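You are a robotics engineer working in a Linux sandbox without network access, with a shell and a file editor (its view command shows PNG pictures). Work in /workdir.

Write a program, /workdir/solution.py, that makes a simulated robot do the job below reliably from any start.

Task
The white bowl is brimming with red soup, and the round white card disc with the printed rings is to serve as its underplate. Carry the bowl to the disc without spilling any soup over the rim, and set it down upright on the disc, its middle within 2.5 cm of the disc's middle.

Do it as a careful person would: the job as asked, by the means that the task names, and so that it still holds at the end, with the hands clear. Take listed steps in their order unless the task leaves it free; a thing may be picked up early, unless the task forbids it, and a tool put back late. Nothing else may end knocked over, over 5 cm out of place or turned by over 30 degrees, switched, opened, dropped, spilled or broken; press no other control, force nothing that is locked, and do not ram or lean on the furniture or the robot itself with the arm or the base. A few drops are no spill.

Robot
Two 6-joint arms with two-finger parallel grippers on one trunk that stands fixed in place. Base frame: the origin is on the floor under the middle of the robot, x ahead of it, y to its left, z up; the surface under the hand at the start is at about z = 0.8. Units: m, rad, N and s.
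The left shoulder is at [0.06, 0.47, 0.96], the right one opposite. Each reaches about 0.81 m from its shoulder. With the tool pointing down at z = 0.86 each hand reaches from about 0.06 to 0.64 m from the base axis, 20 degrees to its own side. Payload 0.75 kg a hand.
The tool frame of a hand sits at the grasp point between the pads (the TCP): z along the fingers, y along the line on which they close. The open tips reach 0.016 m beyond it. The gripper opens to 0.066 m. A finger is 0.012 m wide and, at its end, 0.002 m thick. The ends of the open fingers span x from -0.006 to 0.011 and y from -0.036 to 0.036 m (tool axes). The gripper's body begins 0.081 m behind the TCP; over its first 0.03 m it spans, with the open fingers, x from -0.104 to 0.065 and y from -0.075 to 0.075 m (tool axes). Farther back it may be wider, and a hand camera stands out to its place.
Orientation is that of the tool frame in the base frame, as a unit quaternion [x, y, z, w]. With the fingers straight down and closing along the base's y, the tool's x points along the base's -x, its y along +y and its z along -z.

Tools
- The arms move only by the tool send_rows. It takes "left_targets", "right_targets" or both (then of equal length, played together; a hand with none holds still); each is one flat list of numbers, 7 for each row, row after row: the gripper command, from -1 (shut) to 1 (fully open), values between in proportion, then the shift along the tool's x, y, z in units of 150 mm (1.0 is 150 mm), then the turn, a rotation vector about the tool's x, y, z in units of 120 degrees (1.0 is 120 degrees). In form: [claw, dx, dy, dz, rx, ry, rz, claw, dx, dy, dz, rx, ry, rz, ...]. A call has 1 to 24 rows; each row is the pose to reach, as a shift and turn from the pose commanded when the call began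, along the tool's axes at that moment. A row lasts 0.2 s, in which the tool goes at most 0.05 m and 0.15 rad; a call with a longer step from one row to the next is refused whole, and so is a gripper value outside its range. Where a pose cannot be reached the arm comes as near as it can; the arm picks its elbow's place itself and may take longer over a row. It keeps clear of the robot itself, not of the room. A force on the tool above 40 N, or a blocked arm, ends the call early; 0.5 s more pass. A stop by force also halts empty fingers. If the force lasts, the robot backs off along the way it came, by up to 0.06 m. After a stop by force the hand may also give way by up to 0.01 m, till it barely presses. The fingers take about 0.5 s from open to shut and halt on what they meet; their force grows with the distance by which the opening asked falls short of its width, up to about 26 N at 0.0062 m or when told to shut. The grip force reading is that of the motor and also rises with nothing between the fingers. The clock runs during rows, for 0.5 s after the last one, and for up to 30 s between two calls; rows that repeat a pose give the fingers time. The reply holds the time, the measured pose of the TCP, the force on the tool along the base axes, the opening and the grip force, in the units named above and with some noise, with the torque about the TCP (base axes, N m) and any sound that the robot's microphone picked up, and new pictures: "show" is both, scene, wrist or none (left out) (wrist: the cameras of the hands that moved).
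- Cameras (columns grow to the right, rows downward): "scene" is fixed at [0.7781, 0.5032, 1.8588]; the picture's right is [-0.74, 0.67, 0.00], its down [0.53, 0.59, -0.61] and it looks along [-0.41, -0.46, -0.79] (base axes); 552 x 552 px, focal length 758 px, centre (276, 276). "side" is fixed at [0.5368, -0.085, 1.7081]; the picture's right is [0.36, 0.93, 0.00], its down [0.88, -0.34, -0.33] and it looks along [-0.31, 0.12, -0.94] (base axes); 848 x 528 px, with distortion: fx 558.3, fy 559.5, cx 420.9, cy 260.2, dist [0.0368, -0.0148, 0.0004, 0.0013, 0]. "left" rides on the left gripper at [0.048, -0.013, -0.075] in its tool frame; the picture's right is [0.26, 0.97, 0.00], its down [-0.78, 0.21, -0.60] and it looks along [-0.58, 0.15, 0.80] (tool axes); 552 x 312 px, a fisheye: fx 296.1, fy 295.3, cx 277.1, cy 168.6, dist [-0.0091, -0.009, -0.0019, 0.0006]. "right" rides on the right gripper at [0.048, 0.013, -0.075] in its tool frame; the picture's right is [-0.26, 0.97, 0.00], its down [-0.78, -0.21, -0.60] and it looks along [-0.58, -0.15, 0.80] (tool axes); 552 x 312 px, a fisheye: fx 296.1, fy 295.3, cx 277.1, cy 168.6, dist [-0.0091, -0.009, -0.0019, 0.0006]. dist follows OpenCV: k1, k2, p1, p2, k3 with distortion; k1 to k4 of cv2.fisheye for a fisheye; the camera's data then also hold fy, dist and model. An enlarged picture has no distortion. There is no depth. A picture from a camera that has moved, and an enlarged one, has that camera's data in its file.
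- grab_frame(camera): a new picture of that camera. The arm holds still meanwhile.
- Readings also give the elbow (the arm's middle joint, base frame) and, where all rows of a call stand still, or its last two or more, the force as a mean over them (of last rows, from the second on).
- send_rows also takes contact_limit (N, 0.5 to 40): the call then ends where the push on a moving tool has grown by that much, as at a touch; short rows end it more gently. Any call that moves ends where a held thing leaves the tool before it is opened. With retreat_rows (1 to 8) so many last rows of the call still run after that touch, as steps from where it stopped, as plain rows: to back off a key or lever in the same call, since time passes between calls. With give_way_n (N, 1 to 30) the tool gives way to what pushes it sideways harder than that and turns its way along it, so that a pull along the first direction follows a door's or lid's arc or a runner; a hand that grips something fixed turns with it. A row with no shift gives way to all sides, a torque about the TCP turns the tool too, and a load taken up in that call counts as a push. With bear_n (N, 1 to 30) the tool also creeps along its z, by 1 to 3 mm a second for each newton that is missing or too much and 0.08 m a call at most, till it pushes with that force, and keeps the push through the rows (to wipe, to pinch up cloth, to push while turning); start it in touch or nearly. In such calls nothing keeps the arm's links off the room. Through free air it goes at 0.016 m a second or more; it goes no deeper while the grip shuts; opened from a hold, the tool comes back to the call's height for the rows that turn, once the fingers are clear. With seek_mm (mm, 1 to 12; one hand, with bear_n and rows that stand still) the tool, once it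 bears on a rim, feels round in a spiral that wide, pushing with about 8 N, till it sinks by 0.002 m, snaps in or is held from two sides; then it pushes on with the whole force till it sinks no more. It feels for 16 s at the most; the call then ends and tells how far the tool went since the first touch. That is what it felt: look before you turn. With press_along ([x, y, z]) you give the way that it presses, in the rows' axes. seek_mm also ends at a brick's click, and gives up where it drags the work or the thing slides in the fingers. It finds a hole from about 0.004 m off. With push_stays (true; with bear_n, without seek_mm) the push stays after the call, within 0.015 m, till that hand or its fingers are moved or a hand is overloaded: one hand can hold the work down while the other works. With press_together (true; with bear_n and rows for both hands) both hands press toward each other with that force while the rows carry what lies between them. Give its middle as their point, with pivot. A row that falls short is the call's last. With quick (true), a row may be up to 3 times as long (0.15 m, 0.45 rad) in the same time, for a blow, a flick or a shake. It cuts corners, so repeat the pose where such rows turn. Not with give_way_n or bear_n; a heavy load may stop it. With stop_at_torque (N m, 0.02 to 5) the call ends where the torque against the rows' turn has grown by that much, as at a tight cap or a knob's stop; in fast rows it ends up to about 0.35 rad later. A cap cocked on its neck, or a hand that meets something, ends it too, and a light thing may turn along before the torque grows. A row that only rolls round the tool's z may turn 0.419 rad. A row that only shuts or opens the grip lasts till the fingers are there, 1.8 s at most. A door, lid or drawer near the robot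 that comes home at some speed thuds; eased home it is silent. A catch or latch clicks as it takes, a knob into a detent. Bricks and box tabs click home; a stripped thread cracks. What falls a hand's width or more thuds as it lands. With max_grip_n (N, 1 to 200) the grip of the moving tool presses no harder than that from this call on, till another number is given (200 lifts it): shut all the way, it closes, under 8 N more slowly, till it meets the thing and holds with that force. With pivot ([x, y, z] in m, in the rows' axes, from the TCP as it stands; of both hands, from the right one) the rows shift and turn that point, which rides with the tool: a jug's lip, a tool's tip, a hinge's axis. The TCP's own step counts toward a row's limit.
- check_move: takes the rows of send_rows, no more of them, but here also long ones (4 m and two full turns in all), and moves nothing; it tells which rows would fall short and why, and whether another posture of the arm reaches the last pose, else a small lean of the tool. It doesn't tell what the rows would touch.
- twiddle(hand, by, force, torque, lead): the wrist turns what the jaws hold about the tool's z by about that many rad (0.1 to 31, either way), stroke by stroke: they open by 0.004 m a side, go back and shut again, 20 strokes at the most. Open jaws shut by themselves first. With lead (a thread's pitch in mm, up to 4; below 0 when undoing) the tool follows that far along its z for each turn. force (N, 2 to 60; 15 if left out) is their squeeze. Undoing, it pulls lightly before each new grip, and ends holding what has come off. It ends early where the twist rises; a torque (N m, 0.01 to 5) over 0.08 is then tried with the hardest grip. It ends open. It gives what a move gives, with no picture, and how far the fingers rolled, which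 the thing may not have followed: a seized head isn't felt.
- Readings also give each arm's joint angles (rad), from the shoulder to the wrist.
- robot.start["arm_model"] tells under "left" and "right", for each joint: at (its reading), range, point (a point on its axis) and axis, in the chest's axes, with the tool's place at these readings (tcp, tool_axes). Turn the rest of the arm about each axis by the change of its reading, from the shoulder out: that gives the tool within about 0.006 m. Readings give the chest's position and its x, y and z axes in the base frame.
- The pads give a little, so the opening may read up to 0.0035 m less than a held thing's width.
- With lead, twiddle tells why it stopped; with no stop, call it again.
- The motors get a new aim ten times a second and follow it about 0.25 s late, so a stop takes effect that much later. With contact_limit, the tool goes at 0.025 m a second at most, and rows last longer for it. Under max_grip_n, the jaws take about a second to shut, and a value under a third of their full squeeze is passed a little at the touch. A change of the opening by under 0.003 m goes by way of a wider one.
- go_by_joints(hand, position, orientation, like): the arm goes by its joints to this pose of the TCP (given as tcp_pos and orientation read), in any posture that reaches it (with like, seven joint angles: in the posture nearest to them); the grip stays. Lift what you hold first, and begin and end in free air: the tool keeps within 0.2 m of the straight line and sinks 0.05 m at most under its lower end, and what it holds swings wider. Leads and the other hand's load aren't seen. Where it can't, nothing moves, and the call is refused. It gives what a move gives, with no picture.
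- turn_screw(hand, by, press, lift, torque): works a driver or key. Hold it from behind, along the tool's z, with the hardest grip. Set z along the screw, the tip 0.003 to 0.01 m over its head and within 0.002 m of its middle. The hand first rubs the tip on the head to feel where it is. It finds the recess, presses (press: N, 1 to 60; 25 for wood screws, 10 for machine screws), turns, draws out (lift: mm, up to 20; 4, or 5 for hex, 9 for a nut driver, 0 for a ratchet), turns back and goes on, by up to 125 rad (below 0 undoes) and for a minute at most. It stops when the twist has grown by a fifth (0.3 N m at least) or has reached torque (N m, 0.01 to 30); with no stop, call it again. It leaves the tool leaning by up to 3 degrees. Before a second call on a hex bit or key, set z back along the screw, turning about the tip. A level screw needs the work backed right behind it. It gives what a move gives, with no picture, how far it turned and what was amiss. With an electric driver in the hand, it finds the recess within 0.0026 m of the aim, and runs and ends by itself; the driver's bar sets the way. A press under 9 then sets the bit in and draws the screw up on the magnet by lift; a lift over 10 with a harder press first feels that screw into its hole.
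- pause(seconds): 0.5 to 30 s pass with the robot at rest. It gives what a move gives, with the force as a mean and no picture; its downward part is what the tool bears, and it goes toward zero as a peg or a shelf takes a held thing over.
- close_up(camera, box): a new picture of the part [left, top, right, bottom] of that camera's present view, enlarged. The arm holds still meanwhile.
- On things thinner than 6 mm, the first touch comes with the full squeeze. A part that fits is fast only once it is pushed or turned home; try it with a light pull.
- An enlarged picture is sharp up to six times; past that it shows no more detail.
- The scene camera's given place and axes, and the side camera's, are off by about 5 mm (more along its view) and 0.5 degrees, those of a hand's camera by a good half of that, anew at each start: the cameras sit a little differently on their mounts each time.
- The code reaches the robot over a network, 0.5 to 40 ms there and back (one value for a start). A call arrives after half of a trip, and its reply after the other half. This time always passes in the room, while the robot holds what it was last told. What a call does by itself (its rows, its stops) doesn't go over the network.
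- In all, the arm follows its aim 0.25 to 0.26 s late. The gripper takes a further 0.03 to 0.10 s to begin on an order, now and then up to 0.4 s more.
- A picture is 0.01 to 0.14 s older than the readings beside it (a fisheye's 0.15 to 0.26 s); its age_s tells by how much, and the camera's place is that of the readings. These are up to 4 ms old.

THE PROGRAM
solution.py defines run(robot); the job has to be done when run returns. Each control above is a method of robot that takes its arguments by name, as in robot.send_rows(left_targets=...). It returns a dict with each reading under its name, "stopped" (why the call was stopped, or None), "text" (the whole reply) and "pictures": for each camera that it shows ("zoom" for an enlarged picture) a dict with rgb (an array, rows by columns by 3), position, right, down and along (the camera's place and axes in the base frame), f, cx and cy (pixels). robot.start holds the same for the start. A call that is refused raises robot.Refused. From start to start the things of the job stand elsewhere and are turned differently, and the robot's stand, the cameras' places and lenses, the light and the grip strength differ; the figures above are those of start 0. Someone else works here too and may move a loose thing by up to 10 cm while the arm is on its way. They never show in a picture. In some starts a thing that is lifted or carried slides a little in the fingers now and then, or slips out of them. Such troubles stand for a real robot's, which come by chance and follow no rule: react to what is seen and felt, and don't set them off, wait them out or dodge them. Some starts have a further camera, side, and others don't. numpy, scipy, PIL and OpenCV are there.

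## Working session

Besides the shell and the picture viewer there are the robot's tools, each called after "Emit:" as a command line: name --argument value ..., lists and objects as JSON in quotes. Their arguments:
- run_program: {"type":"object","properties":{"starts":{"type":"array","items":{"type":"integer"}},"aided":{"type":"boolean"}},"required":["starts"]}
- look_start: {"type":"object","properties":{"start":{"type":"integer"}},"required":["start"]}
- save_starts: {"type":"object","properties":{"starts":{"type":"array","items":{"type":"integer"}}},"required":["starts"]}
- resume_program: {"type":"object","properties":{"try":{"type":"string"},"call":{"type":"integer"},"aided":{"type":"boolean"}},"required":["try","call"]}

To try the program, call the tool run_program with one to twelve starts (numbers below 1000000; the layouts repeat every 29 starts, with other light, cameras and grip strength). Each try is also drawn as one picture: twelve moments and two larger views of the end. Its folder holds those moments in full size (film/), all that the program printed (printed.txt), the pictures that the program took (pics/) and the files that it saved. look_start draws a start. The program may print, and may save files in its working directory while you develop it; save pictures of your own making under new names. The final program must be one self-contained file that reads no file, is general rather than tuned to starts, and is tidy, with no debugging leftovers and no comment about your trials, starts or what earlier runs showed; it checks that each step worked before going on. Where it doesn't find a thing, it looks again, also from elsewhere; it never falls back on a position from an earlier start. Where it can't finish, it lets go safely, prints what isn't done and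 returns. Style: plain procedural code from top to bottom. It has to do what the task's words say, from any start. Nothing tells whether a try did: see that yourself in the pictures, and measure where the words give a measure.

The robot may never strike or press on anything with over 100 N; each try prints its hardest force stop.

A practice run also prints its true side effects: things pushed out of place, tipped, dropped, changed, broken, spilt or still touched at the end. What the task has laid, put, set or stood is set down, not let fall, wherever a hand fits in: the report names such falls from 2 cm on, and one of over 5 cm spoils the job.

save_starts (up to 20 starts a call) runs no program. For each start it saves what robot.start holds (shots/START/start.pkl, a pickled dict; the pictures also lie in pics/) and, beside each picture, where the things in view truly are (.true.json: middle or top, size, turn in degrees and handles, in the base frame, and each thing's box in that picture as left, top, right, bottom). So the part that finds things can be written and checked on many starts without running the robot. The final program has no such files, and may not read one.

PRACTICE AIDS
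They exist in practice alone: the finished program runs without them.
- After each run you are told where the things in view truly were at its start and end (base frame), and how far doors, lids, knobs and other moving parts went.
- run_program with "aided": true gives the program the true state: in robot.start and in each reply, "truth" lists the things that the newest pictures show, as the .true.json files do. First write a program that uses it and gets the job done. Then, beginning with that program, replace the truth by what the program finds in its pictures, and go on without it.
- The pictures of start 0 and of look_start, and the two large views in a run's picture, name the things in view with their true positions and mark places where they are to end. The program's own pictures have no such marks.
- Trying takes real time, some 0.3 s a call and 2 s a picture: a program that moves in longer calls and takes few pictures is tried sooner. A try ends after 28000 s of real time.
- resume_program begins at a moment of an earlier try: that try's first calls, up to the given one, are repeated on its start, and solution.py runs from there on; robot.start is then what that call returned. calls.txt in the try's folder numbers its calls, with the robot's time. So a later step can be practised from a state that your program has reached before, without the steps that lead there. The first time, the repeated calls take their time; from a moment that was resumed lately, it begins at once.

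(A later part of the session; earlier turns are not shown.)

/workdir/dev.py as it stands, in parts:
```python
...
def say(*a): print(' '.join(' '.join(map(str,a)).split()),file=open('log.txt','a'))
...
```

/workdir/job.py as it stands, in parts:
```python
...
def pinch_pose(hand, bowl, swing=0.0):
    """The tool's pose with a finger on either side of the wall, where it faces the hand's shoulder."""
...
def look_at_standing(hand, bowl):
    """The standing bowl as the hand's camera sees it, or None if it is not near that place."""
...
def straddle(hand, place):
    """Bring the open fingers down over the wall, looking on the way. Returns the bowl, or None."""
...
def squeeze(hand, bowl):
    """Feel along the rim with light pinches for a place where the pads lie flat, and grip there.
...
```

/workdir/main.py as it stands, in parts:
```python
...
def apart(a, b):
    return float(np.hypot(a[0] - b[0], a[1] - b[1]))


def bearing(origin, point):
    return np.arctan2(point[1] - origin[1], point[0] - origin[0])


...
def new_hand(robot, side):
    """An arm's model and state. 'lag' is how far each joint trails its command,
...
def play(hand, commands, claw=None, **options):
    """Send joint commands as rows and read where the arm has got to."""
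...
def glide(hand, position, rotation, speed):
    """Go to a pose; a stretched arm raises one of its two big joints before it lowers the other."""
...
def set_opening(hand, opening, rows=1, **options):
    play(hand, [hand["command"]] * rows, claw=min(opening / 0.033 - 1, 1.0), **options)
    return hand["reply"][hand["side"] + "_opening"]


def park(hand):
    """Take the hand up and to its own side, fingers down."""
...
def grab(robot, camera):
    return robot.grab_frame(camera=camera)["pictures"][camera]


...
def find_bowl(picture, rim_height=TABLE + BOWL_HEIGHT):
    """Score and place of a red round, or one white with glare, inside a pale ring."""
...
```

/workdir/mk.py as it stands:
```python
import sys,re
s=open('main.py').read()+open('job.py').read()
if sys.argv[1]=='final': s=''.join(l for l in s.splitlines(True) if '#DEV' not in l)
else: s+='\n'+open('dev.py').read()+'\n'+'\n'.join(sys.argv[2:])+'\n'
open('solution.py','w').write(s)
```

```bash
cd /workdir && cat > e6.py <<'EOF'
def run(robot):
    hands = [new_hand(robot, side) for side in ("left", "right")]
    for hand in hands: park(hand)
    picture = grab(robot, "scene")
    s1, place = find_bowl(picture)
    hand = min(hands, key=lambda hand: apart(place, hand["shoulder"]))
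    n=hand['side']
    bowl = straddle(hand, place)
    squeeze(hand,bowl)
    def tr():
        play(hand,[hand['command']],show='wrist')
        t=next(t for t in hand['reply']['truth'] if t['name']=='bead bowl');return t['yaw'],np.array(t['centre'])
    def tyaw():
        b=hand['sign']*hand['rotation'][:,1];return np.arctan2(b[1],b[0])
    y0,_=tr();psi0=tyaw()
    def op(): return '%.1f/%.0f'%(hand['reply'][n+'_opening']*1e3,hand['reply'][n+'_finger_force'])
    def rows(ops,**k):
        r=[]
        for o in ops: r+=[o/0.033-1,0,0,0,0,0,0]
        hand['claw']=r[-7]
        hand['reply']=robot.send_rows(**{n+'_targets':r},show='none',**k)
    M={
     'A3':lambda:rows([0]*3,max_grip_n=3),
     'A1':lambda:rows([0]*3,max_grip_n=1),
     'P5':lambda:rows([.005]*3,max_grip_n=200),
     'P4':lambda:rows([.004]*3,max_grip_n=200),
     'P3':lambda:rows([.003]*3,max_grip_n=200),
     'P3m3':lambda:rows([.003]*3,max_grip_n=3),
     'P1m3':lambda:rows([.001]*3,max_grip_n=3),
     'R':lambda:rows(list(np.linspace(.010,.001,12))+[.001],max_grip_n=200),
    }
    sg=1
    for name,m in M.items():
      for off in (8,8):
        sg=-sg
        set_opening(hand,0.014,max_grip_n=200);set_opening(hand,0.024)
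        y,_=tr()
        want=psi0+np.radians((y-y0+180)%360-180+sg*off)
        for k in range(2):
            b=look_at_standing(hand,bowl)
            if b: bowl=b
            p,R=pinch_pose(hand,bowl,want-bearing(bowl['centre'],hand['shoulder']))
            glide(hand,p,R,0.03)
        set_opening(hand,0.014)
        y,c=tr();real=np.degrees((tyaw()-psi0+np.pi)%(2*np.pi)-np.pi)-((y-y0+180)%360-180)
        m();o1=op();y2,c2=tr()
        say('EXP',name,'off %.1f'%real,'op',o1,op(),'dyaw',y2-y,'dc',((c2-c)*1e3).round())
EOF
python3 mk.py dev "ZOOM=False" "$(cat e6.py)"
```

```text
(no output)
```

Emit:
run_program --starts '[10]' --aided true

```text
start 10: the program ran to its end; ended at 265 s after 208 calls; force stops 0; side effects: spilled 3 ml or g; spilled 3 ml, and the words allow no drop; bead bowl is still touched; something was spilt; picture: runs/014_start10/film.png
truly, at the start (base frame, m): bead bowl middle [0.424, -0.229, 0.826], turned 161.0 degrees; braiding disc middle [0.555, -0.004, 0.801], turned 37.0 degrees; steel bench block middle [0.545, -0.52, 0.81], turned -85.0 degrees; leather tag middle [0.662, -0.474, 0.801], turned -96.0 degrees; copper blank middle [0.615, -0.525, 0.801], turned -90.0 degrees; gift box lid middle [0.545, 0.305, 0.824], turned -86.0 degrees; gift box middle [0.545, 0.305, 0.815], turned -86.0 degrees; leather tag middle [0.7, -0.47, 0.801], turned -82.0 degrees; eye pin bag middle [0.718, -0.158, 0.801], turned -90.0 degrees; rubber stamp middle [0.54, -0.63, 0.839], turned -10.0 degrees; crimp tube packet middle [0.703, -0.018, 0.804], turned -90.0 degrees; crimp bead packet middle [0.695, -0.096, 0.802], turned -90.0 degrees; eye pin bag zip middle [0.738, -0.16, 0.801], turned to -0.0 degrees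 (shut 0.0, open 80.0); dip dish middle [0.655, 0.25, 0.815], turned -90.0 degrees; lid middle [0.825, -0.39, 0.889], turned -90.0 degrees; head pin bag middle [0.731, 0.055, 0.803], turned -90.0 degrees
truly, at the end (base frame, m): bead bowl middle [0.382, -0.197, 0.826], turned -133.0 degrees; braiding disc middle [0.555, -0.004, 0.801], turned 37.0 degrees; spray bottle middle [0.305, 0.575, 0.935], turned -180.0 degrees; steel bench block middle [0.545, -0.52, 0.81], turned -85.0 degrees; sponge middle [0.415, 0.575, 0.816]; eye pin bag middle [0.718, -0.158, 0.801], turned -90.0 degrees; crimp bead packet middle [0.695, -0.096, 0.802], turned -90.0 degrees; leather tag middle [0.662, -0.474, 0.801], turned -96.0 degrees; copper blank middle [0.615, -0.525, 0.801], turned -90.0 degrees; eye pin bag zip middle [0.738, -0.16, 0.801], turned to -0.0 degrees (shut 0.0, open 80.0); gift box lid middle [0.545, 0.305, 0.824], turned -86.0 degrees; measuring jug middle [0.335, 0.72, 0.872], turned 110.0 degrees; silver bangle middle [0.545, 0.48, 0.804], turned -90.0 degrees; toggle bar middle [0.731, -0.101, 0.802], turned -90.0 degrees; drop earring middle [0.72, -0.07, 0.806], turned -90.0 degrees; gift box middle [0.545, 0.305, 0.815], turned -86.0 degrees
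truly, parts that move: eye pin bag zip turns from 0 (shut) to 80 (open) degrees: -0 at the start, -0 to -0 on the way, -0 at the end; dark bracelet last link turns from 0 (shut) to 100 (open) degrees: -0 at the start, -0 to -0 on the way, -0 at the end
```

```bash
cd /workdir && grep -E "EXP|STOP|^p|shut" runs/014_start10/log.txt | cut -c1-160
```

```text
p0 t28 z843.2 el122 lag [-0.8 -0.1 -0.1] F2/-0 op4.5/3 | [ 425 -222 826] 0 168.0
p5 t34 z844.3 el122 lag [-0.8 -0.1 0.1] F4/-0 op5.5/4 | [ 428 -219 826] 0 168.0
p-5 t40 z843.4 el122 lag [ 0.7 -0. -0. ] F6/4 op3.8/2 | [ 425 -224 826] 0 165.0
shut t43 z843.4 el122 lag [ 0.7 0. -0. ] F9/6 op3.4/22 | [ 425 -224 826] 0 164.0
EXP A3 off -6.5 op 6.2/7 6.2/8 dyaw 1.0 dc [-1. 1. 0.]
EXP A3 off 9.7 op 5.4/2 5.4/3 dyaw 3.0 dc [0. 1. 0.]
EXP A1 off -6.0 op 6.4/10 6.4/9 dyaw 1.0 dc [0. 1. 0.]
EXP A1 off 9.4 op 4.4/2 4.4/3 dyaw 7.0 dc [-4. 5. 0.]
EXP P5 off -6.4 op 6.2/3 6.2/3 dyaw 1.0 dc [-2. 0. 0.]
EXP P5 off 9.6 op 5.8/3 5.7/3 dyaw 1.0 dc [0. 1. 0.]
EXP P4 off -6.5 op 5.6/6 5.6/6 dyaw 0.0 dc [-1. 0. 0.]
EXP P4 off 9.5 op 5.3/4 5.2/3 dyaw -358.0 dc [-1. 0. 0.]
EXP P3 off -6.6 op 5.4/7 5.4/7 dyaw 7.0 dc [-2. 5. 0.]
EXP P3 off 9.3 op 5.0/5 5.0/4 dyaw 6.0 dc [-5. 4. 0.]
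EXP P3m3 off -6.8 op 6.1/2 6.1/3 dyaw 1.0 dc [0. 0. 0.]
EXP P3m3 off 8.9 op 5.7/3 5.7/3 dyaw 1.0 dc [-1. 0. 0.]
EXP P1m3 off -6.7 op 5.6/3 5.6/3 dyaw 6.0 dc [-2. 6. 0.]
EXP P1m3 off 8.9 op 4.0/3 4.0/2 dyaw 9.0 dc [-9. 2. 0.]
EXP R off -7.4 op 5.0/21 5.0/22 dyaw 7.0 dc [-5. 2. 0.]
EXP R off 8.6 op 3.5/22 3.5/22 dyaw 10.0 dc [-9. -1. 0.]
```

```bash
cd /workdir && python3 - <<'EOF'
s=open('e6.py').read()
a=s.index("    M={");
s=s[:a]+'''    for off in (0,2,4,6,8,10,12,-12,-10,-8,-6,-4,-2,0):
        set_opening(hand,0.014,max_grip_n=200)
        y,_=tr()
        want=psi0+np.radians((y-y0+180)%360-180+off)
        if off in (0,-12): set_opening(hand,0.024)
        for k in range(2 if off==-12 else 1):
            b=look_at_standing(hand,bowl)
            if b: bowl=b
            p,R=pinch_pose(hand,bowl,want-bearing(bowl['centre'],hand['shoulder']))
            glide(hand,p,R,0.03)
        out=[]
        for ask,f in ((.004,3),(.0033,3),(.0026,2)):
            set_opening(hand,0.014)
            y,c=tr();real=np.degrees((tyaw()-psi0+np.pi)%(2*np.pi)-np.pi)-((y-y0+180)%360-180)
            rows([ask]*3,max_grip_n=f);o1=op();y2,c2=tr()
            out+=['| off %.1f'%real,'op',o1,'dy',(y2-y+180)%360-180,'dc %.0f'%(np.linalg.norm(c2-c)*1e3)]
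        say('EXP',*out)
'''
open('e7.py','w').write(s)
EOF
python3 mk.py dev "ZOOM=False" "$(cat e7.py)"
```

```text
(no output)
```

Emit:
run_program --starts '[6,2]' --aided true

```text
start 6: the program ran to its end; ended at 287 s after 256 calls; force stops 0; side effects: bead bowl is still touched; picture: runs/015_start6/film.png
truly, at the start (base frame, m): bead bowl middle [0.37, 0.014, 0.826], turned 68.0 degrees; braiding disc middle [0.5, 0.17, 0.801], turned -128.0 degrees; gift box lid middle [0.545, 0.355, 0.824], turned -86.0 degrees; gift box middle [0.545, 0.355, 0.815], turned -86.0 degrees; spray bottle trigger middle [0.342, 0.625, 1.025], turned to -0.0 degrees (shut 0.0, open 20.0); dip dish middle [0.655, 0.3, 0.815], turned -90.0 degrees; copper wire reel middle [0.64, 0.385, 0.81], turned -90.0 degrees; resin pendant middle [0.613, 0.473, 0.803], turned -30.0 degrees; silver bangle middle [0.545, 0.53, 0.804], turned -90.0 degrees; spray bottle middle [0.305, 0.625, 0.935], turned 180.0 degrees; silver ring middle [0.615, 0.53, 0.803], turned -90.0 degrees; sponge middle [0.415, 0.625, 0.816]; tweezers middle [0.712, 0.157, 0.803], turned -90.0 degrees; tweezer leg middle [0.723, 0.159, 0.803], turned to -0.0 degrees (shut 0.0, open 8.0); head pin bag middle [0.731, 0.105, 0.803], turned -90.0 degrees
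truly, at the end (base frame, m): bead bowl middle [0.346, 0.014, 0.826], turned 39.0 degrees; braiding disc middle [0.5, 0.17, 0.801], turned -128.0 degrees; gift box lid middle [0.545, 0.355, 0.824], turned -86.0 degrees; gift box middle [0.545, 0.355, 0.815], turned -86.0 degrees; steel bench block middle [0.545, -0.47, 0.81], turned -85.0 degrees; chasing hammer middle [0.273, -0.697, 0.812], turned 88.0 degrees; crimp tube packet middle [0.703, 0.032, 0.804], turned -90.0 degrees; order card middle [0.385, -0.635, 0.8], turned -87.0 degrees; crimp bead packet middle [0.695, -0.046, 0.802], turned -90.0 degrees; rubber stamp middle [0.54, -0.58, 0.839], turned -10.0 degrees; head pin bag middle [0.731, 0.105, 0.803], turned -90.0 degrees; dip dish middle [0.655, 0.3, 0.815], turned -90.0 degrees; drop earring middle [0.72, -0.021, 0.806], turned -90.0 degrees; tweezers middle [0.712, 0.157, 0.803], turned -90.0 degrees; tweezer leg middle [0.723, 0.159, 0.803], turned to -0.0 degrees (shut 0.0, open 8.0); toggle bar middle [0.731, -0.051, 0.802], turned -90.0 degrees
truly, parts that move: spray bottle trigger turns from 0 (shut) to 20 (open) degrees: -0 at the start, -0 to -0 on the way, -0 at the end; tweezer leg turns from 0 (shut) to 8 (open) degrees: -0 at the start, -0 to -0 on the way, -0 at the end

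start 2: the program ran to its end; ended at 266 s after 248 calls; force stops 0; side effects: bead bowl is still touched; picture: runs/015_start2/film.png
truly, at the start (base frame, m): bead bowl middle [0.386, 0.08, 0.826], turned 91.0 degrees; braiding disc middle [0.507, 0.208, 0.801], turned 88.0 degrees; gift box lid middle [0.545, 0.405, 0.824], turned -86.0 degrees; gift box middle [0.545, 0.405, 0.815], turned -86.0 degrees; dip dish middle [0.655, 0.35, 0.815], turned -90.0 degrees; copper wire reel middle [0.64, 0.435, 0.81], turned -90.0 degrees; crimp bead packet middle [0.695, 0.004, 0.802], turned -90.0 degrees; eye pin middle [0.694, -0.059, 0.801], turned -90.0 degrees; crimp tube packet middle [0.703, 0.082, 0.804], turned -90.0 degrees; eye pin bag middle [0.718, -0.058, 0.801], turned -90.0 degrees; tweezers middle [0.712, 0.207, 0.803], turned -90.0 degrees; drop earring middle [0.72, 0.029, 0.806], turned -90.0 degrees; tweezer leg middle [0.723, 0.209, 0.803], turned to -0.0 degrees (shut 0.0, open 8.0); spray bottle middle [0.305, 0.675, 0.935], turned 180.0 degrees; toggle bar middle [0.731, -0.001, 0.802], turned -90.0 degrees; eye pin bag zip middle [0.738, -0.06, 0.801], turned to -0.0 degrees (shut 0.0, open 80.0)
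truly, at the end (base frame, m): bead bowl middle [0.365, 0.076, 0.826], turned 56.0 degrees; braiding disc middle [0.507, 0.208, 0.801], turned 88.0 degrees; gift box lid middle [0.545, 0.405, 0.824], turned -86.0 degrees; chasing hammer middle [0.273, -0.647, 0.812], turned 88.0 degrees; order card middle [0.385, -0.585, 0.8], turned -87.0 degrees; crimp tube packet middle [0.703, 0.082, 0.804], turned -90.0 degrees; steel bench block middle [0.545, -0.42, 0.81], turned -85.0 degrees; crimp bead packet middle [0.695, 0.004, 0.802], turned -90.0 degrees; rubber stamp middle [0.54, -0.53, 0.839], turned -10.0 degrees; head pin bag middle [0.731, 0.155, 0.803], turned -90.0 degrees; tweezers middle [0.712, 0.207, 0.803], turned -90.0 degrees; tweezer leg middle [0.723, 0.209, 0.803], turned to -0.0 degrees (shut 0.0, open 8.0); eye pin middle [0.694, -0.059, 0.801], turned -90.0 degrees; eye pin bag middle [0.718, -0.058, 0.801], turned -90.0 degrees; head pin bag zip middle [0.764, 0.151, 0.803], turned to -0.0 degrees (shut 0.0, open 80.0); copper blank middle [0.615, -0.425, 0.801], turned -90.0 degrees
truly, parts that move: tweezer leg turns from 0 (shut) to 8 (open) degrees: -0 at the start, -0 to -0 on the way, -0 at the end; eye pin bag zip turns from 0 (shut) to 80 (open) degrees: -0 at the start, -0 to -0 on the way, -0 at the end; dark bracelet last link turns from 0 (shut) to 100 (open) degrees: -0 at the start, -0 to -0 on the way, -0 at the end; head pin bag zip turns from 0 (shut) to 80 (open) degrees: -0 at the start, -0 to -0 on the way, -0 at the end
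```

```bash
cd /workdir && for s in 6 2; do grep -E "EXP|STOP|^p|shut" runs/015_start$s/log.txt | cut -c1-160; done
```

```text
p0 t28 z846.5 el97 lag [-1.5 -0.1 -0. ] F4/-2 op5.6/5 | [370 13 826] 0 67.0
p5 t34 z848.2 el96 lag [ 0.1 0.2 -0.4] F8/3 op3.7/4 | [369 12 826] 0 65.0
shut t36 z848.1 el96 lag [ 0.1 0.1 -0.3] F4/4 op3.7/30 | [369 12 826] 0 65.0
EXP | off -0.8 op 3.8/1 dy 0.0 dc 0 | off -0.3 op 3.7/21 dy 0.0 dc 0 | off -0.5 op 4.2/4 dy 0.0 dc 1
EXP | off 1.0 op 4.0/2 dy 0.0 dc 0 | off 1.1 op 4.1/0 dy 0.0 dc 0 | off 1.4 op 3.7/4 dy 1.0 dc 1
EXP | off 4.1 op 4.8/3 dy 0.0 dc 1 | off 3.9 op 4.6/3 dy 1.0 dc 0 | off 2.8 op 3.9/4 dy 2.0 dc 2
EXP | off 5.1 op 4.4/2 dy 3.0 dc 2 | off 2.1 op 3.6/30 dy 1.0 dc 1 | off 1.2 op 4.0/3 dy 0.0 dc 0
EXP | off 7.4 op 5.3/4 dy 0.0 dc 0 | off 8.7 op 5.3/4 dy 0.0 dc 0 | off 8.7 op 4.9/3 dy 0.0 dc 0
EXP | off 9.8 op 5.5/4 dy 0.0 dc 0 | off 9.9 op 5.2/3 dy -1.0 dc 0 | off 10.7 op 5.6/2 dy 0.0 dc 1
EXP | off 11.7 op 5.6/4 dy 0.0 dc 0 | off 11.8 op 5.2/3 dy -2.0 dc 1 | off 14.3 op 5.3/3 dy 0.0 dc 0
EXP | off -12.4 op 5.1/4 dy -5.0 dc 4 | off -7.4 op 5.2/3 dy 0.0 dc 0 | off -7.5 op 5.3/4 dy -1.0 dc 0
EXP | off -10.9 op 5.4/5 dy 0.0 dc 1 | off -9.6 op 5.4/3 dy -3.0 dc 2 | off -6.7 op 5.3/2 dy 1.0 dc 1
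EXP | off -8.4 op 5.7/3 dy -1.0 dc 0 | off -7.5 op 3.7/30 dy -7.0 dc 5 | off 0.0 op 3.8/4 dy 0.0 dc 0
EXP | off -6.7 op 5.3/5 dy -1.0 dc 0 | off -5.5 op 3.3/30 dy -6.0 dc 5 | off 0.6 op 3.8/4 dy 1.0 dc 0
EXP | off -4.3 op 4.5/2 dy -1.0 dc 0 | off -3.2 op 3.3/30 dy -3.0 dc 2 | off 0.1 op 3.9/4 dy 0.0 dc 0
EXP | off -2.9 op 4.1/2 dy -1.0 dc 1 | off -1.5 op 3.7/11 dy -1.0 dc 1 | off -0.3 op 3.9/4 dy 0.0 dc 0
EXP | off -0.4 op 3.7/1 dy -1.0 dc 1 | off 0.7 op 3.9/30 dy 0.0 dc 1 | off 0.8 op 3.5/4 dy 0.0 dc 0
p0 t26 z842.9 el108 lag [ 0.5 -0. -0.2] F6/6 op3.9/4 | [385 79 826] 0 89.0
shut t29 z842.9 el108 lag [ 0.5 -0.1 -0.1] F9/2 op3.5/33 | [385 79 826] 0 89.0
EXP | off 0.5 op 4.0/1 dy 1.0 dc 2 | off -0.3 op 4.2/1 dy 0.0 dc 0 | off -0.2 op 4.0/4 dy 0.0 dc 0
EXP | off 2.6 op 4.5/2 dy 0.0 dc 3 | off 2.8 op 4.2/4 dy 1.0 dc 0 | off 1.9 op 4.0/4 dy 0.0 dc 0
EXP | off 4.5 op 4.2/2 dy 4.0 dc 2 | off 0.5 op 4.4/1 dy 0.0 dc 1 | off 0.5 op 3.8/4 dy 0.0 dc 0
EXP | off 6.6 op 5.1/5 dy 0.0 dc 1 | off 6.4 op 5.2/4 dy 0.0 dc 0 | off 6.5 op 5.5/4 dy -1.0 dc 0
EXP | off 8.9 op 5.7/4 dy 0.0 dc 1 | off 9.1 op 6.0/4 dy -2.0 dc 0 | off 10.9 op 5.1/4 dy -4.0 dc 3
EXP | off 10.4 op 5.2/4 dy -5.0 dc 4 | off 15.3 op 5.3/4 dy 0.0 dc 0 | off 15.5 op 5.2/4 dy -1.0 dc 1
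EXP | off 12.4 op 5.5/3 dy 0.0 dc 1 | off 12.4 op 5.6/2 dy 1.0 dc 0 | off 11.7 op 5.3/2 dy 0.0 dc 1
EXP | off -11.3 op 5.3/4 dy 0.0 dc 1 | off -10.7 op 5.2/4 dy 0.0 dc 0 | off -10.5 op 5.0/4 dy -3.0 dc 1
EXP | off -9.2 op 3.8/22 dy -8.0 dc 6 | off -1.6 op 4.5/0 dy 0.0 dc 0 | off -1.7 op 4.2/5 dy 0.0 dc 0
EXP | off -7.2 op 4.2/2 dy -4.0 dc 4 | off -3.3 op 4.0/11 dy -2.0 dc 1 | off -1.2 op 4.0/3 dy 0.0 dc 0
EXP | off -5.8 op 5.1/3 dy -1.0 dc 0 | off -4.8 op 3.8/26 dy -4.0 dc 3 | off -0.6 op 4.0/4 dy 0.0 dc 1
EXP | off -3.7 op 4.4/2 dy 0.0 dc 0 | off -3.7 op 3.8/33 dy -2.0 dc 1 | off -1.7 op 3.8/4 dy -1.0 dc 0
EXP | off -1.1 op 4.8/0 dy 0.0 dc 2 | off -1.4 op 3.8/22 dy -1.0 dc 1 | off -0.3 op 4.0/4 dy 0.0 dc 0
EXP | off 0.1 op 4.1/1 dy 0.0 dc 2 | off 0.1 op 3.6/33 dy 0.0 dc 0 | off 0.2 op 4.1/4 dy 0.0 dc 1
```

```bash
cd /workdir && python3 - <<'EOF'
s=open('e6.py').read()
a=s.index("    M={");
s=s[:a]+'''    res={}
    V=[(.0031,2,.014),(.0026,2,.014),(.0026,1,.014),(.0026,2,.010),(.002,2,.014),(.0031,1,.010)]
    moved=True
    for rep in range(8):
      off=8 if rep<4 else -8
      for v in V:
        ask,f,fr=v
        set_opening(hand,0.014)
        if moved or (rep==4 and v==V[0]):
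            set_opening(hand,0.022)
            y,_=tr()
            want=psi0+np.radians((y-y0+180)%360-180+off)
            for k in range(2):
                b=look_at_standing(hand,bowl)
                if b: bowl=b
                p,R=pinch_pose(hand,bowl,want-bearing(bowl['centre'],hand['shoulder']))
                glide(hand,p,R,0.03)
        set_opening(hand,fr)
        if moved or (rep==4 and v==V[0]): y,c=tr()
        real=np.degrees((tyaw()-psi0+np.pi)%(2*np.pi)-np.pi)-((y-y0+180)%360-180)
        t0=hand['reply']['clock']
        rows([ask],max_grip_n=f);o1=op();dt=hand['reply']['clock']-t0;y2,c2=tr()
        dy=(y2-y+180)%360-180
        res.setdefault(v,[]).append('%.0f:%s d%d/%.0f'%(real,o1,dy,np.linalg.norm(c2-c)*1e3))
        y,c=y2,c2
        moved=abs(real-dy-off)>1.6
    for v in V: say('EXP',v,' | '.join(res[v]))
'''
open('e8.py','w').write(s)
EOF
python3 mk.py dev "ZOOM=False" "$(cat e8.py)"
```

```text
(no output)
```

Emit:
run_program --starts '[10,2]' --aided true

```text
start 10: the program ran to its end; ended at 467 s after 430 calls; force stops 0; side effects: spilled 5 ml or g; spilled 5 ml, and the words allow no drop; bead bowl is still touched; something was spilt; picture: runs/016_start10/film.png
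truly, at the start (base frame, m): bead bowl middle [0.424, -0.229, 0.826], turned 161.0 degrees; braiding disc middle [0.555, -0.004, 0.801], turned 37.0 degrees; steel bench block middle [0.545, -0.52, 0.81], turned -85.0 degrees; leather tag middle [0.662, -0.474, 0.801], turned -96.0 degrees; copper blank middle [0.615, -0.525, 0.801], turned -90.0 degrees; gift box lid middle [0.545, 0.305, 0.824], turned -86.0 degrees; gift box middle [0.545, 0.305, 0.815], turned -86.0 degrees; leather tag middle [0.7, -0.47, 0.801], turned -82.0 degrees; eye pin bag middle [0.718, -0.158, 0.801], turned -90.0 degrees; rubber stamp middle [0.54, -0.63, 0.839], turned -10.0 degrees; crimp tube packet middle [0.703, -0.018, 0.804], turned -90.0 degrees; crimp bead packet middle [0.695, -0.096, 0.802], turned -90.0 degrees; eye pin bag zip middle [0.738, -0.16, 0.801], turned to -0.0 degrees (shut 0.0, open 80.0); dip dish middle [0.655, 0.25, 0.815], turned -90.0 degrees; lid middle [0.825, -0.39, 0.889], turned -90.0 degrees; head pin bag middle [0.731, 0.055, 0.803], turned -90.0 degrees
truly, at the end (base frame, m): bead bowl middle [0.319, -0.252, 0.826], turned -36.0 degrees; braiding disc middle [0.555, -0.004, 0.801], turned 37.0 degrees; spray bottle middle [0.305, 0.575, 0.935], turned -180.0 degrees; steel bench block middle [0.545, -0.52, 0.81], turned -85.0 degrees; eye pin middle [0.689, -0.144, 0.801], turned -90.0 degrees; eye pin middle [0.691, -0.148, 0.801], turned -88.0 degrees; eye pin middle [0.694, -0.159, 0.801], turned -90.0 degrees; sponge middle [0.415, 0.575, 0.816]; eye pin middle [0.693, -0.154, 0.801], turned -87.0 degrees; eye pin middle [0.695, -0.161, 0.801], turned -91.0 degrees; eye pin middle [0.696, -0.16, 0.801], turned -92.0 degrees; eye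 pin bag middle [0.718, -0.158, 0.801], turned -90.0 degrees; crimp bead packet middle [0.695, -0.096, 0.802], turned -90.0 degrees; leather tag middle [0.662, -0.474, 0.801], turned -96.0 degrees; copper blank middle [0.615, -0.525, 0.801], turned -90.0 degrees; gift box lid middle [0.545, 0.305, 0.824], turned -86.0 degrees
truly, parts that move: eye pin bag zip turns from 0 (shut) to 80 (open) degrees: -0 at the start, -0 to -0 on the way, -0 at the end; spray bottle trigger turns from 0 (shut) to 20 (open) degrees: -0 at the start, -0 to -0 on the way, -0 at the end; dark bracelet last link turns from 0 (shut) to 100 (open) degrees: -0 at the start, -0 to -0 on the way, -0 at the end

start 2: the program ran to its end; ended at 372 s after 356 calls; force stops 0; side effects: bead bowl is still touched; bead bowl was dragged, not carried; picture: runs/016_start2/film.png
truly, at the start (base frame, m): bead bowl middle [0.386, 0.08, 0.826], turned 91.0 degrees; braiding disc middle [0.507, 0.208, 0.801], turned 88.0 degrees; gift box lid middle [0.545, 0.405, 0.824], turned -86.0 degrees; gift box middle [0.545, 0.405, 0.815], turned -86.0 degrees; dip dish middle [0.655, 0.35, 0.815], turned -90.0 degrees; copper wire reel middle [0.64, 0.435, 0.81], turned -90.0 degrees; crimp bead packet middle [0.695, 0.004, 0.802], turned -90.0 degrees; eye pin middle [0.694, -0.059, 0.801], turned -90.0 degrees; crimp tube packet middle [0.703, 0.082, 0.804], turned -90.0 degrees; eye pin bag middle [0.718, -0.058, 0.801], turned -90.0 degrees; tweezers middle [0.712, 0.207, 0.803], turned -90.0 degrees; drop earring middle [0.72, 0.029, 0.806], turned -90.0 degrees; tweezer leg middle [0.723, 0.209, 0.803], turned to -0.0 degrees (shut 0.0, open 8.0); spray bottle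 middle [0.305, 0.675, 0.935], turned 180.0 degrees; toggle bar middle [0.731, -0.001, 0.802], turned -90.0 degrees; eye pin bag zip middle [0.738, -0.06, 0.801], turned to -0.0 degrees (shut 0.0, open 80.0)
truly, at the end (base frame, m): bead bowl middle [0.319, 0.131, 0.826], turned -25.0 degrees; braiding disc middle [0.507, 0.208, 0.801], turned 88.0 degrees; gift box lid middle [0.545, 0.405, 0.824], turned -86.0 degrees; crimp tube packet middle [0.703, 0.082, 0.804], turned -90.0 degrees; chasing hammer middle [0.273, -0.647, 0.812], turned 88.0 degrees; order card middle [0.385, -0.585, 0.8], turned -87.0 degrees; crimp bead packet middle [0.695, 0.004, 0.802], turned -90.0 degrees; head pin bag middle [0.731, 0.155, 0.803], turned -90.0 degrees; tweezers middle [0.712, 0.207, 0.803], turned -90.0 degrees; steel bench block middle [0.545, -0.42, 0.81], turned -85.0 degrees; rubber stamp middle [0.54, -0.53, 0.839], turned -10.0 degrees; tweezer leg middle [0.723, 0.209, 0.803], turned to -0.0 degrees (shut 0.0, open 8.0); eye pin middle [0.694, -0.059, 0.801], turned -90.0 degrees; head pin bag zip middle [0.764, 0.151, 0.803], turned to -0.0 degrees (shut 0.0, open 80.0); eye pin bag middle [0.718, -0.058, 0.801], turned -90.0 degrees; dark charm bracelet middle [0.772, 0.058, 0.803], turned -90.0 degrees
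truly, parts that move: tweezer leg turns from 0 (shut) to 8 (open) degrees: -0 at the start, -0 to -0 on the way, -0 at the end; eye pin bag zip turns from 0 (shut) to 80 (open) degrees: -0 at the start, -0 to -0 on the way, -0 at the end; dark bracelet last link turns from 0 (shut) to 100 (open) degrees: -0 at the start, -0 to -0 on the way, -0 at the end; head pin bag zip turns from 0 (shut) to 80 (open) degrees: -0 at the start, -0 to -0 on the way, -0 at the end
```

```bash
cd /workdir && for s in 10 2; do grep -E "EXP|STOP|^p|shut" runs/016_start$s/log.txt | cut -c1-260; done
```

```text
p0 t26 z841.6 el122 lag [ 0.6 -0.1 -0.2] F8/3 op3.7/8 | [ 421 -222 826] 0 170.0
shut t29 z841.6 el122 lag [ 0.6 -0.1 -0.3] F9/1 op3.6/22 | [ 421 -222 826] 0 170.0
EXP (0.0031, 2, 0.014) 9:4.7/2 d5/5 | 8:5.4/4 d1/0 | 8:6.1/4 d0/0 | 7:3.8/10 d10/8 | -9:5.4/2 d0/0 | -8:5.1/2 d0/0 | -9:5.4/3 d9/7 | -9:5.0/3 d1/1
EXP (0.0026, 2, 0.014) 9:4.0/4 d8/7 | 7:5.8/3 d0/0 | 8:3.9/2 d9/8 | 7:4.4/3 d10/7 | -9:4.9/1 d0/0 | -8:4.9/3 d0/1 | -9:4.0/8 d-5/4 | -9:4.1/3 d-3/3
EXP (0.0026, 1, 0.014) 9:4.3/2 d8/6 | 7:3.8/9 d8/7 | 7:4.0/2 d9/8 | 7:5.6/2 d0/0 | -9:5.2/2 d0/0 | -8:4.8/3 d-1/1 | -9:5.3/2 d1/2 | -9:5.6/1 d0/1
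EXP (0.0026, 2, 0.01) 9:3.7/2 d8/7 | 9:3.7/11 d9/7 | 8:4.0/3 d9/8 | 7:5.6/3 d-1/0 | -9:5.1/2 d-1/0 | -7:3.9/3 d-4/3 | -9:4.3/2 d-5/4 | -9:5.0/2 d1/1
EXP (0.002, 2, 0.014) 9:3.9/3 d9/7 | 8:4.3/4 d8/7 | 7:3.7/9 d10/8 | 8:5.5/3 d0/1 | -8:5.1/2 d0/0 | -9:5.6/2 d4/5 | -9:5.9/2 d0/1 | -9:5.3/2 d7/6
EXP (0.0031, 1, 0.01) 9:4.2/22 d8/6 | 7:4.3/2 d8/6 | 7:3.9/22 d10/8 | 8:5.6/2 d0/0 | -8:4.9/2 d0/0 | -9:5.4/3 d5/4 | -9:5.5/3 d3/2 | -9:3.6/22 d-5/5
p0 t32 z842.6 el108 lag [-1.3 0.1 -0.2] F11/0 op3.9/4 | [385 80 826] 0 90.0
shut t35 z842.7 el108 lag [-1.2 0.1 -0.2] F7/0 op3.7/32 | [384 80 826] 0 89.0
EXP (0.0031, 2, 0.014) 9:4.8/4 d0/1 | 8:5.3/4 d0/0 | 8:5.2/3 d0/0 | 8:5.0/3 d0/0 | -8:4.3/4 d-5/4 | -7:4.1/4 d-6/4 | -8:3.4/33 d-7/6 | -8:5.5/3 d0/1
EXP (0.0026, 2, 0.014) 9:5.1/4 d0/0 | 8:4.8/2 d0/0 | 9:5.6/3 d0/0 | 8:5.2/3 d0/0 | -7:4.1/4 d-6/4 | -8:3.8/4 d-7/7 | -8:4.2/33 d-5/5 | -8:4.0/4 d-7/6
EXP (0.0026, 1, 0.014) 9:5.2/4 d0/0 | 9:5.3/3 d0/0 | 8:4.8/2 d0/1 | 8:5.3/3 d0/0 | -7:4.0/3 d-7/6 | -8:3.6/33 d-6/6 | -8:3.8/4 d-7/7 | -8:3.5/32 d-5/4
EXP (0.0026, 2, 0.01) 9:5.0/4 d0/1 | 8:5.4/2 d0/0 | 8:5.2/4 d0/0 | 8:5.6/3 d0/1 | -7:3.7/32 d-7/6 | -6:3.9/4 d-5/4 | -8:3.9/4 d-7/6 | -9:5.3/2 d-1/1
EXP (0.002, 2, 0.014) 9:5.1/3 d0/0 | 8:5.1/2 d0/0 | 8:5.2/3 d0/0 | 8:5.1/4 d1/1 | -7:5.4/4 d0/0 | -8:5.2/3 d0/1 | -8:4.1/4 d-6/5 | -8:5.2/3 d0/0
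EXP (0.0031, 1, 0.01) 9:5.4/2 d0/0 | 8:4.9/3 d0/0 | 8:5.2/3 d0/0 | 7:5.3/3 d-1/0 | -8:3.8/34 d-5/4 | -8:4.5/4 d-3/1 | -8:4.7/4 d-5/4 | -8:3.8/33 d-6/5
```

```bash
cd /workdir && python3 - <<'EOF'
s=open('e8.py').read()
s=s.replace("V=[(.0031,2,.014),(.0026,2,.014),(.0026,1,.014),(.0026,2,.010),(.002,2,.014),(.0031,1,.010)]","V=[(.004,200,.014),(.0045,200,.014),(.004,200,.009),(.0045,200,.009),(.0035,200,.009)]\n    set_opening(hand,.014,max_grip_n=200)")
s=s.replace("for rep in range(8):\n      off=8 if rep<4 else -8","for rep,off in enumerate([8,8,8,4,0,0,-4,-8,-8,-8]):")
s=s.replace("(rep==4 and v==V[0])","(v==V[0])").replace("rows([ask],max_grip_n=f)","rows([ask]*2)")
open('e9.py','w').write(s)
EOF
python3 mk.py dev "ZOOM=False" "$(cat e9.py)"
```

```text
(no output)
```

Emit:
run_program --starts '[10,2]' --aided true

```text
start 10: the program ran to its end; ended at 421 s after 425 calls; force stops 0; side effects: spilled 4 ml or g; spilled 4 ml, and the words allow no drop; bead bowl is still touched; something was spilt; picture: runs/017_start10/film.png
truly, at the start (base frame, m): bead bowl middle [0.424, -0.229, 0.826], turned 161.0 degrees; braiding disc middle [0.555, -0.004, 0.801], turned 37.0 degrees; steel bench block middle [0.545, -0.52, 0.81], turned -85.0 degrees; leather tag middle [0.662, -0.474, 0.801], turned -96.0 degrees; copper blank middle [0.615, -0.525, 0.801], turned -90.0 degrees; gift box lid middle [0.545, 0.305, 0.824], turned -86.0 degrees; gift box middle [0.545, 0.305, 0.815], turned -86.0 degrees; leather tag middle [0.7, -0.47, 0.801], turned -82.0 degrees; eye pin bag middle [0.718, -0.158, 0.801], turned -90.0 degrees; rubber stamp middle [0.54, -0.63, 0.839], turned -10.0 degrees; crimp tube packet middle [0.703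, -0.018, 0.804], turned -90.0 degrees; crimp bead packet middle [0.695, -0.096, 0.802], turned -90.0 degrees; eye pin bag zip middle [0.738, -0.16, 0.801], turned to -0.0 degrees (shut 0.0, open 80.0); dip dish middle [0.655, 0.25, 0.815], turned -90.0 degrees; lid middle [0.825, -0.39, 0.889], turned -90.0 degrees; head pin bag middle [0.731, 0.055, 0.803], turned -90.0 degrees
truly, at the end (base frame, m): bead bowl middle [0.319, -0.236, 0.826], turned -49.0 degrees; braiding disc middle [0.555, -0.004, 0.801], turned 37.0 degrees; spray bottle middle [0.305, 0.575, 0.935], turned -180.0 degrees; steel bench block middle [0.545, -0.52, 0.81], turned -85.0 degrees; sponge middle [0.415, 0.575, 0.816]; eye pin bag middle [0.718, -0.158, 0.801], turned -90.0 degrees; crimp bead packet middle [0.695, -0.096, 0.802], turned -90.0 degrees; leather tag middle [0.662, -0.474, 0.801], turned -96.0 degrees; copper blank middle [0.615, -0.525, 0.801], turned -90.0 degrees; gift box lid middle [0.545, 0.305, 0.824], turned -86.0 degrees; measuring jug middle [0.335, 0.72, 0.872], turned 110.0 degrees; silver bangle middle [0.545, 0.48, 0.804], turned -90.0 degrees; eye pin bag zip middle [0.738, -0.16, 0.801], turned to -0.0 degrees (shut 0.0, open 80.0); gift box middle [0.545, 0.305, 0.815], turned -86.0 degrees; toggle bar middle [0.731, -0.101, 0.802], turned -90.0 degrees; drop earring middle [0.72, -0.07, 0.806], turned -90.0 degrees
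truly, parts that move: eye pin bag zip turns from 0 (shut) to 80 (open) degrees: -0 at the start, -0 to -0 on the way, -0 at the end; spray bottle trigger turns from 0 (shut) to 20 (open) degrees: -0 at the start, -0 to -0 on the way, -0 at the end

start 2: the program ran to its end; ended at 344 s after 352 calls; force stops 0; side effects: bead bowl is still touched; picture: runs/017_start2/film.png
truly, at the start (base frame, m): bead bowl middle [0.386, 0.08, 0.826], turned 91.0 degrees; braiding disc middle [0.507, 0.208, 0.801], turned 88.0 degrees; gift box lid middle [0.545, 0.405, 0.824], turned -86.0 degrees; gift box middle [0.545, 0.405, 0.815], turned -86.0 degrees; dip dish middle [0.655, 0.35, 0.815], turned -90.0 degrees; copper wire reel middle [0.64, 0.435, 0.81], turned -90.0 degrees; crimp bead packet middle [0.695, 0.004, 0.802], turned -90.0 degrees; eye pin middle [0.694, -0.059, 0.801], turned -90.0 degrees; crimp tube packet middle [0.703, 0.082, 0.804], turned -90.0 degrees; eye pin bag middle [0.718, -0.058, 0.801], turned -90.0 degrees; tweezers middle [0.712, 0.207, 0.803], turned -90.0 degrees; drop earring middle [0.72, 0.029, 0.806], turned -90.0 degrees; tweezer leg middle [0.723, 0.209, 0.803], turned to -0.0 degrees (shut 0.0, open 8.0); spray bottle middle [0.305, 0.675, 0.935], turned 180.0 degrees; toggle bar middle [0.731, -0.001, 0.802], turned -90.0 degrees; eye pin bag zip middle [0.738, -0.06, 0.801], turned to -0.0 degrees (shut 0.0, open 80.0)
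truly, at the end (base frame, m): bead bowl middle [0.369, 0.074, 0.826], turned 60.0 degrees; braiding disc middle [0.507, 0.208, 0.801], turned 88.0 degrees; gift box lid middle [0.545, 0.405, 0.824], turned -86.0 degrees; gift box middle [0.545, 0.405, 0.815], turned -86.0 degrees; crimp tube packet middle [0.703, 0.082, 0.804], turned -90.0 degrees; chasing hammer middle [0.273, -0.647, 0.812], turned 88.0 degrees; order card middle [0.385, -0.585, 0.8], turned -87.0 degrees; crimp bead packet middle [0.695, 0.004, 0.802], turned -90.0 degrees; steel bench block middle [0.545, -0.42, 0.81], turned -85.0 degrees; head pin bag middle [0.731, 0.155, 0.803], turned -90.0 degrees; rubber stamp middle [0.54, -0.53, 0.839], turned -10.0 degrees; tweezers middle [0.712, 0.207, 0.803], turned -90.0 degrees; tweezer leg middle [0.723, 0.209, 0.803], turned to -0.0 degrees (shut 0.0, open 8.0); eye pin middle [0.694, -0.059, 0.801], turned -90.0 degrees; eye pin bag middle [0.718, -0.058, 0.801], turned -90.0 degrees; head pin bag zip middle [0.764, 0.151, 0.803], turned to -0.0 degrees (shut 0.0, open 80.0)
truly, parts that move: tweezer leg turns from 0 (shut) to 8 (open) degrees: -0 at the start, -0 to -0 on the way, -0 at the end; eye pin bag zip turns from 0 (shut) to 80 (open) degrees: -0 at the start, -0 to -0 on the way, -0 at the end; dark bracelet last link turns from 0 (shut) to 100 (open) degrees: -0 at the start, -0 to -0 on the way, -0 at the end; head pin bag zip turns from 0 (shut) to 80 (open) degrees: -0 at the start, -0 to -0 on the way, -0 at the end
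```

```bash
cd /workdir && for s in 10 2; do grep -E "EXP|STOP|^p|shut" runs/017_start$s/log.txt | cut -c1-290; done
```

```text
p0 t26 z841.3 el122 lag [ 0.7 -0.2 0. ] F10/0 op4.2/3 | [ 423 -223 826] 0 168.0
shut t29 z841.4 el122 lag [ 0.6 -0.2 -0.1] F5/4 op3.6/22 | [ 422 -223 826] 0 169.0
EXP (0.004, 200, 0.014) 9:5.4/4 d2/2 | 8:4.3/1 d8/6 | 8:3.9/0 d9/8 | 4:4.6/0 d6/4 | -1:4.0/1 d1/2 | -0:4.6/0 d0/0 | -5:4.9/3 d0/0 | -9:5.4/5 d7/6 | -9:5.3/5 d7/6 | -9:5.2/5 d4/4
EXP (0.0045, 200, 0.014) 7:4.1/1 d6/6 | 9:5.6/3 d0/0 | 8:5.5/4 d2/0 | 4:5.3/0 d0/0 | -1:4.2/1 d1/1 | -0:4.8/0 d0/0 | -5:4.8/2 d0/1 | -8:5.1/3 d3/4 | -9:5.6/3 d5/4 | -8:4.8/2 d0/0
EXP (0.004, 200, 0.009) 9:4.0/0 d9/8 | 9:4.2/2 d8/6 | 8:5.5/4 d2/2 | 4:4.9/3 d0/0 | -1:4.5/0 d0/0 | -0:4.2/2 d0/0 | -5:4.9/3 d0/0 | -8:5.4/3 d11/9 | -9:5.9/6 d1/1 | -8:4.7/3 d0/0
EXP (0.0045, 200, 0.009) 9:5.9/3 d0/1 | 9:5.1/3 d4/3 | 8:4.3/2 d9/8 | 4:5.6/0 d0/0 | -1:5.4/0 d0/0 | -0:5.1/0 d1/0 | -5:5.3/3 d0/1 | -8:5.1/3 d4/4 | -9:5.7/4 d1/0 | -8:4.9/3 d0/1
EXP (0.0035, 200, 0.009) 9:5.2/6 d2/1 | 8:4.5/2 d7/6 | 8:4.7/2 d7/6 | 4:3.6/21 d6/6 | -1:4.5/2 d0/0 | -1:4.1/1 d0/0 | -5:4.8/5 d0/0 | -8:5.1/5 d3/3 | -10:5.1/7 d5/5 | -8:5.0/3 d0/1
p0 t26 z843.9 el107 lag [ 0.5 0. -0.2] F12/1 op3.8/4 | [386 78 826] 0 89.0
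shut t29 z843.9 el107 lag [ 0.4 0.1 -0.4] F8/8 op3.6/33 | [386 77 826] 0 89.0
EXP (0.004, 200, 0.014) 8:5.4/7 d0/0 | 9:5.4/5 d0/2 | 9:5.0/4 d0/1 | 5:4.8/2 d0/0 | 0:4.0/0 d0/1 | 0:4.0/0 d0/1 | -3:5.0/0 d-3/1 | -8:4.2/31 d-4/3 | -8:5.0/5 d-1/1 | -7:4.8/4 d-2/2
EXP (0.0045, 200, 0.014) 8:5.1/4 d-1/1 | 9:5.4/4 d-2/3 | 8:4.8/3 d0/0 | 5:5.5/0 d0/0 | 1:4.5/0 d0/0 | 0:4.1/0 d0/0 | -3:4.6/2 d0/0 | -7:4.0/2 d-6/5 | -7:5.0/3 d-1/1 | -8:5.4/6 d0/1
EXP (0.004, 200, 0.009) 9:5.3/7 d-1/1 | 9:5.0/6 d0/1 | 9:4.7/4 d1/1 | 5:4.7/3 d0/0 | 1:4.7/1 d0/0 | 0:4.7/1 d0/0 | -3:5.1/0 d0/0 | -7:4.8/6 d-2/2 | -7:5.1/4 d-1/1 | -8:5.1/5 d-1/1
EXP (0.0045, 200, 0.009) 9:5.2/4 d0/2 | 9:5.2/4 d0/0 | 7:5.0/4 d0/1 | 5:4.9/0 d0/0 | 1:5.4/1 d0/0 | 0:4.2/0 d0/0 | -3:5.0/3 d0/0 | -7:5.6/0 d0/0 | -7:5.0/3 d0/0 | -7:4.0/2 d-6/5
EXP (0.0035, 200, 0.009) 8:5.1/7 d1/0 | 9:5.1/8 d0/0 | 7:5.1/7 d0/1 | 5:4.1/3 d4/4 | 1:3.7/4 d0/1 | 0:4.0/0 d0/0 | -3:4.3/5 d-1/0 | -8:4.8/7 d-2/2 | -6:5.2/7 d0/1 | -8:5.1/8 d-1/1
```

```bash
cd /workdir && python3 - <<'EOF'
s=open('e6.py').read()
a=s.index("    M={");
s=s[:a]+'''    say('EXP range',np.degrees(hand['range'][5]).round(),np.degrees(hand['angles'][5]).round())
    def roll(by,n=3):
        c=hand['command'];d=np.zeros(6);d[5]=np.radians(by)
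        play(hand,[c+d*(i+1)/n for i in range(n)])
    for off,F in ((0,3),(4,3),(8,3),(12,3),(-8,3),(-4,3),(8,5),(-8,5),(8,2),(-8,2)):
        set_opening(hand,0.026)
        y,_=tr()
        want=psi0+np.radians((y-y0+180)%360-180+off)
        for k in range(2):
            b=look_at_standing(hand,bowl)
            if b: bowl=b
            p,R=pinch_pose(hand,bowl,want-bearing(bowl['centre'],hand['shoulder']))
            glide(hand,p,R,0.03)
        y,c=tr();real=np.degrees((tyaw()-psi0+np.pi)%(2*np.pi)-np.pi)-((y-y0+180)%360-180)
        roll(25,5)
        set_opening(hand,0,rows=2,max_grip_n=F);out=[op()]
        y2,c2=tr();out+=['(d%d/%.0f)'%((y2-y+180)%360-180,np.linalg.norm(c2-c)*1e3)]
        roll(-10,5);out+=[op()]
        for k in range(9):
            roll(-3);out+=[op()]
            if k in (2,5,8):
                y2,c2=tr();out+=['(@%d d%d/%.0f)'%(12-3*k,(y2-y+180)%360-180,np.linalg.norm(c2-c)*1e3)]
        say('EXP off %.1f F%d'%(real,F),*out)
'''
open('e10.py','w').write(s)
EOF
python3 mk.py dev "ZOOM=False" "$(cat e10.py)"
```

```text
(no output)
```

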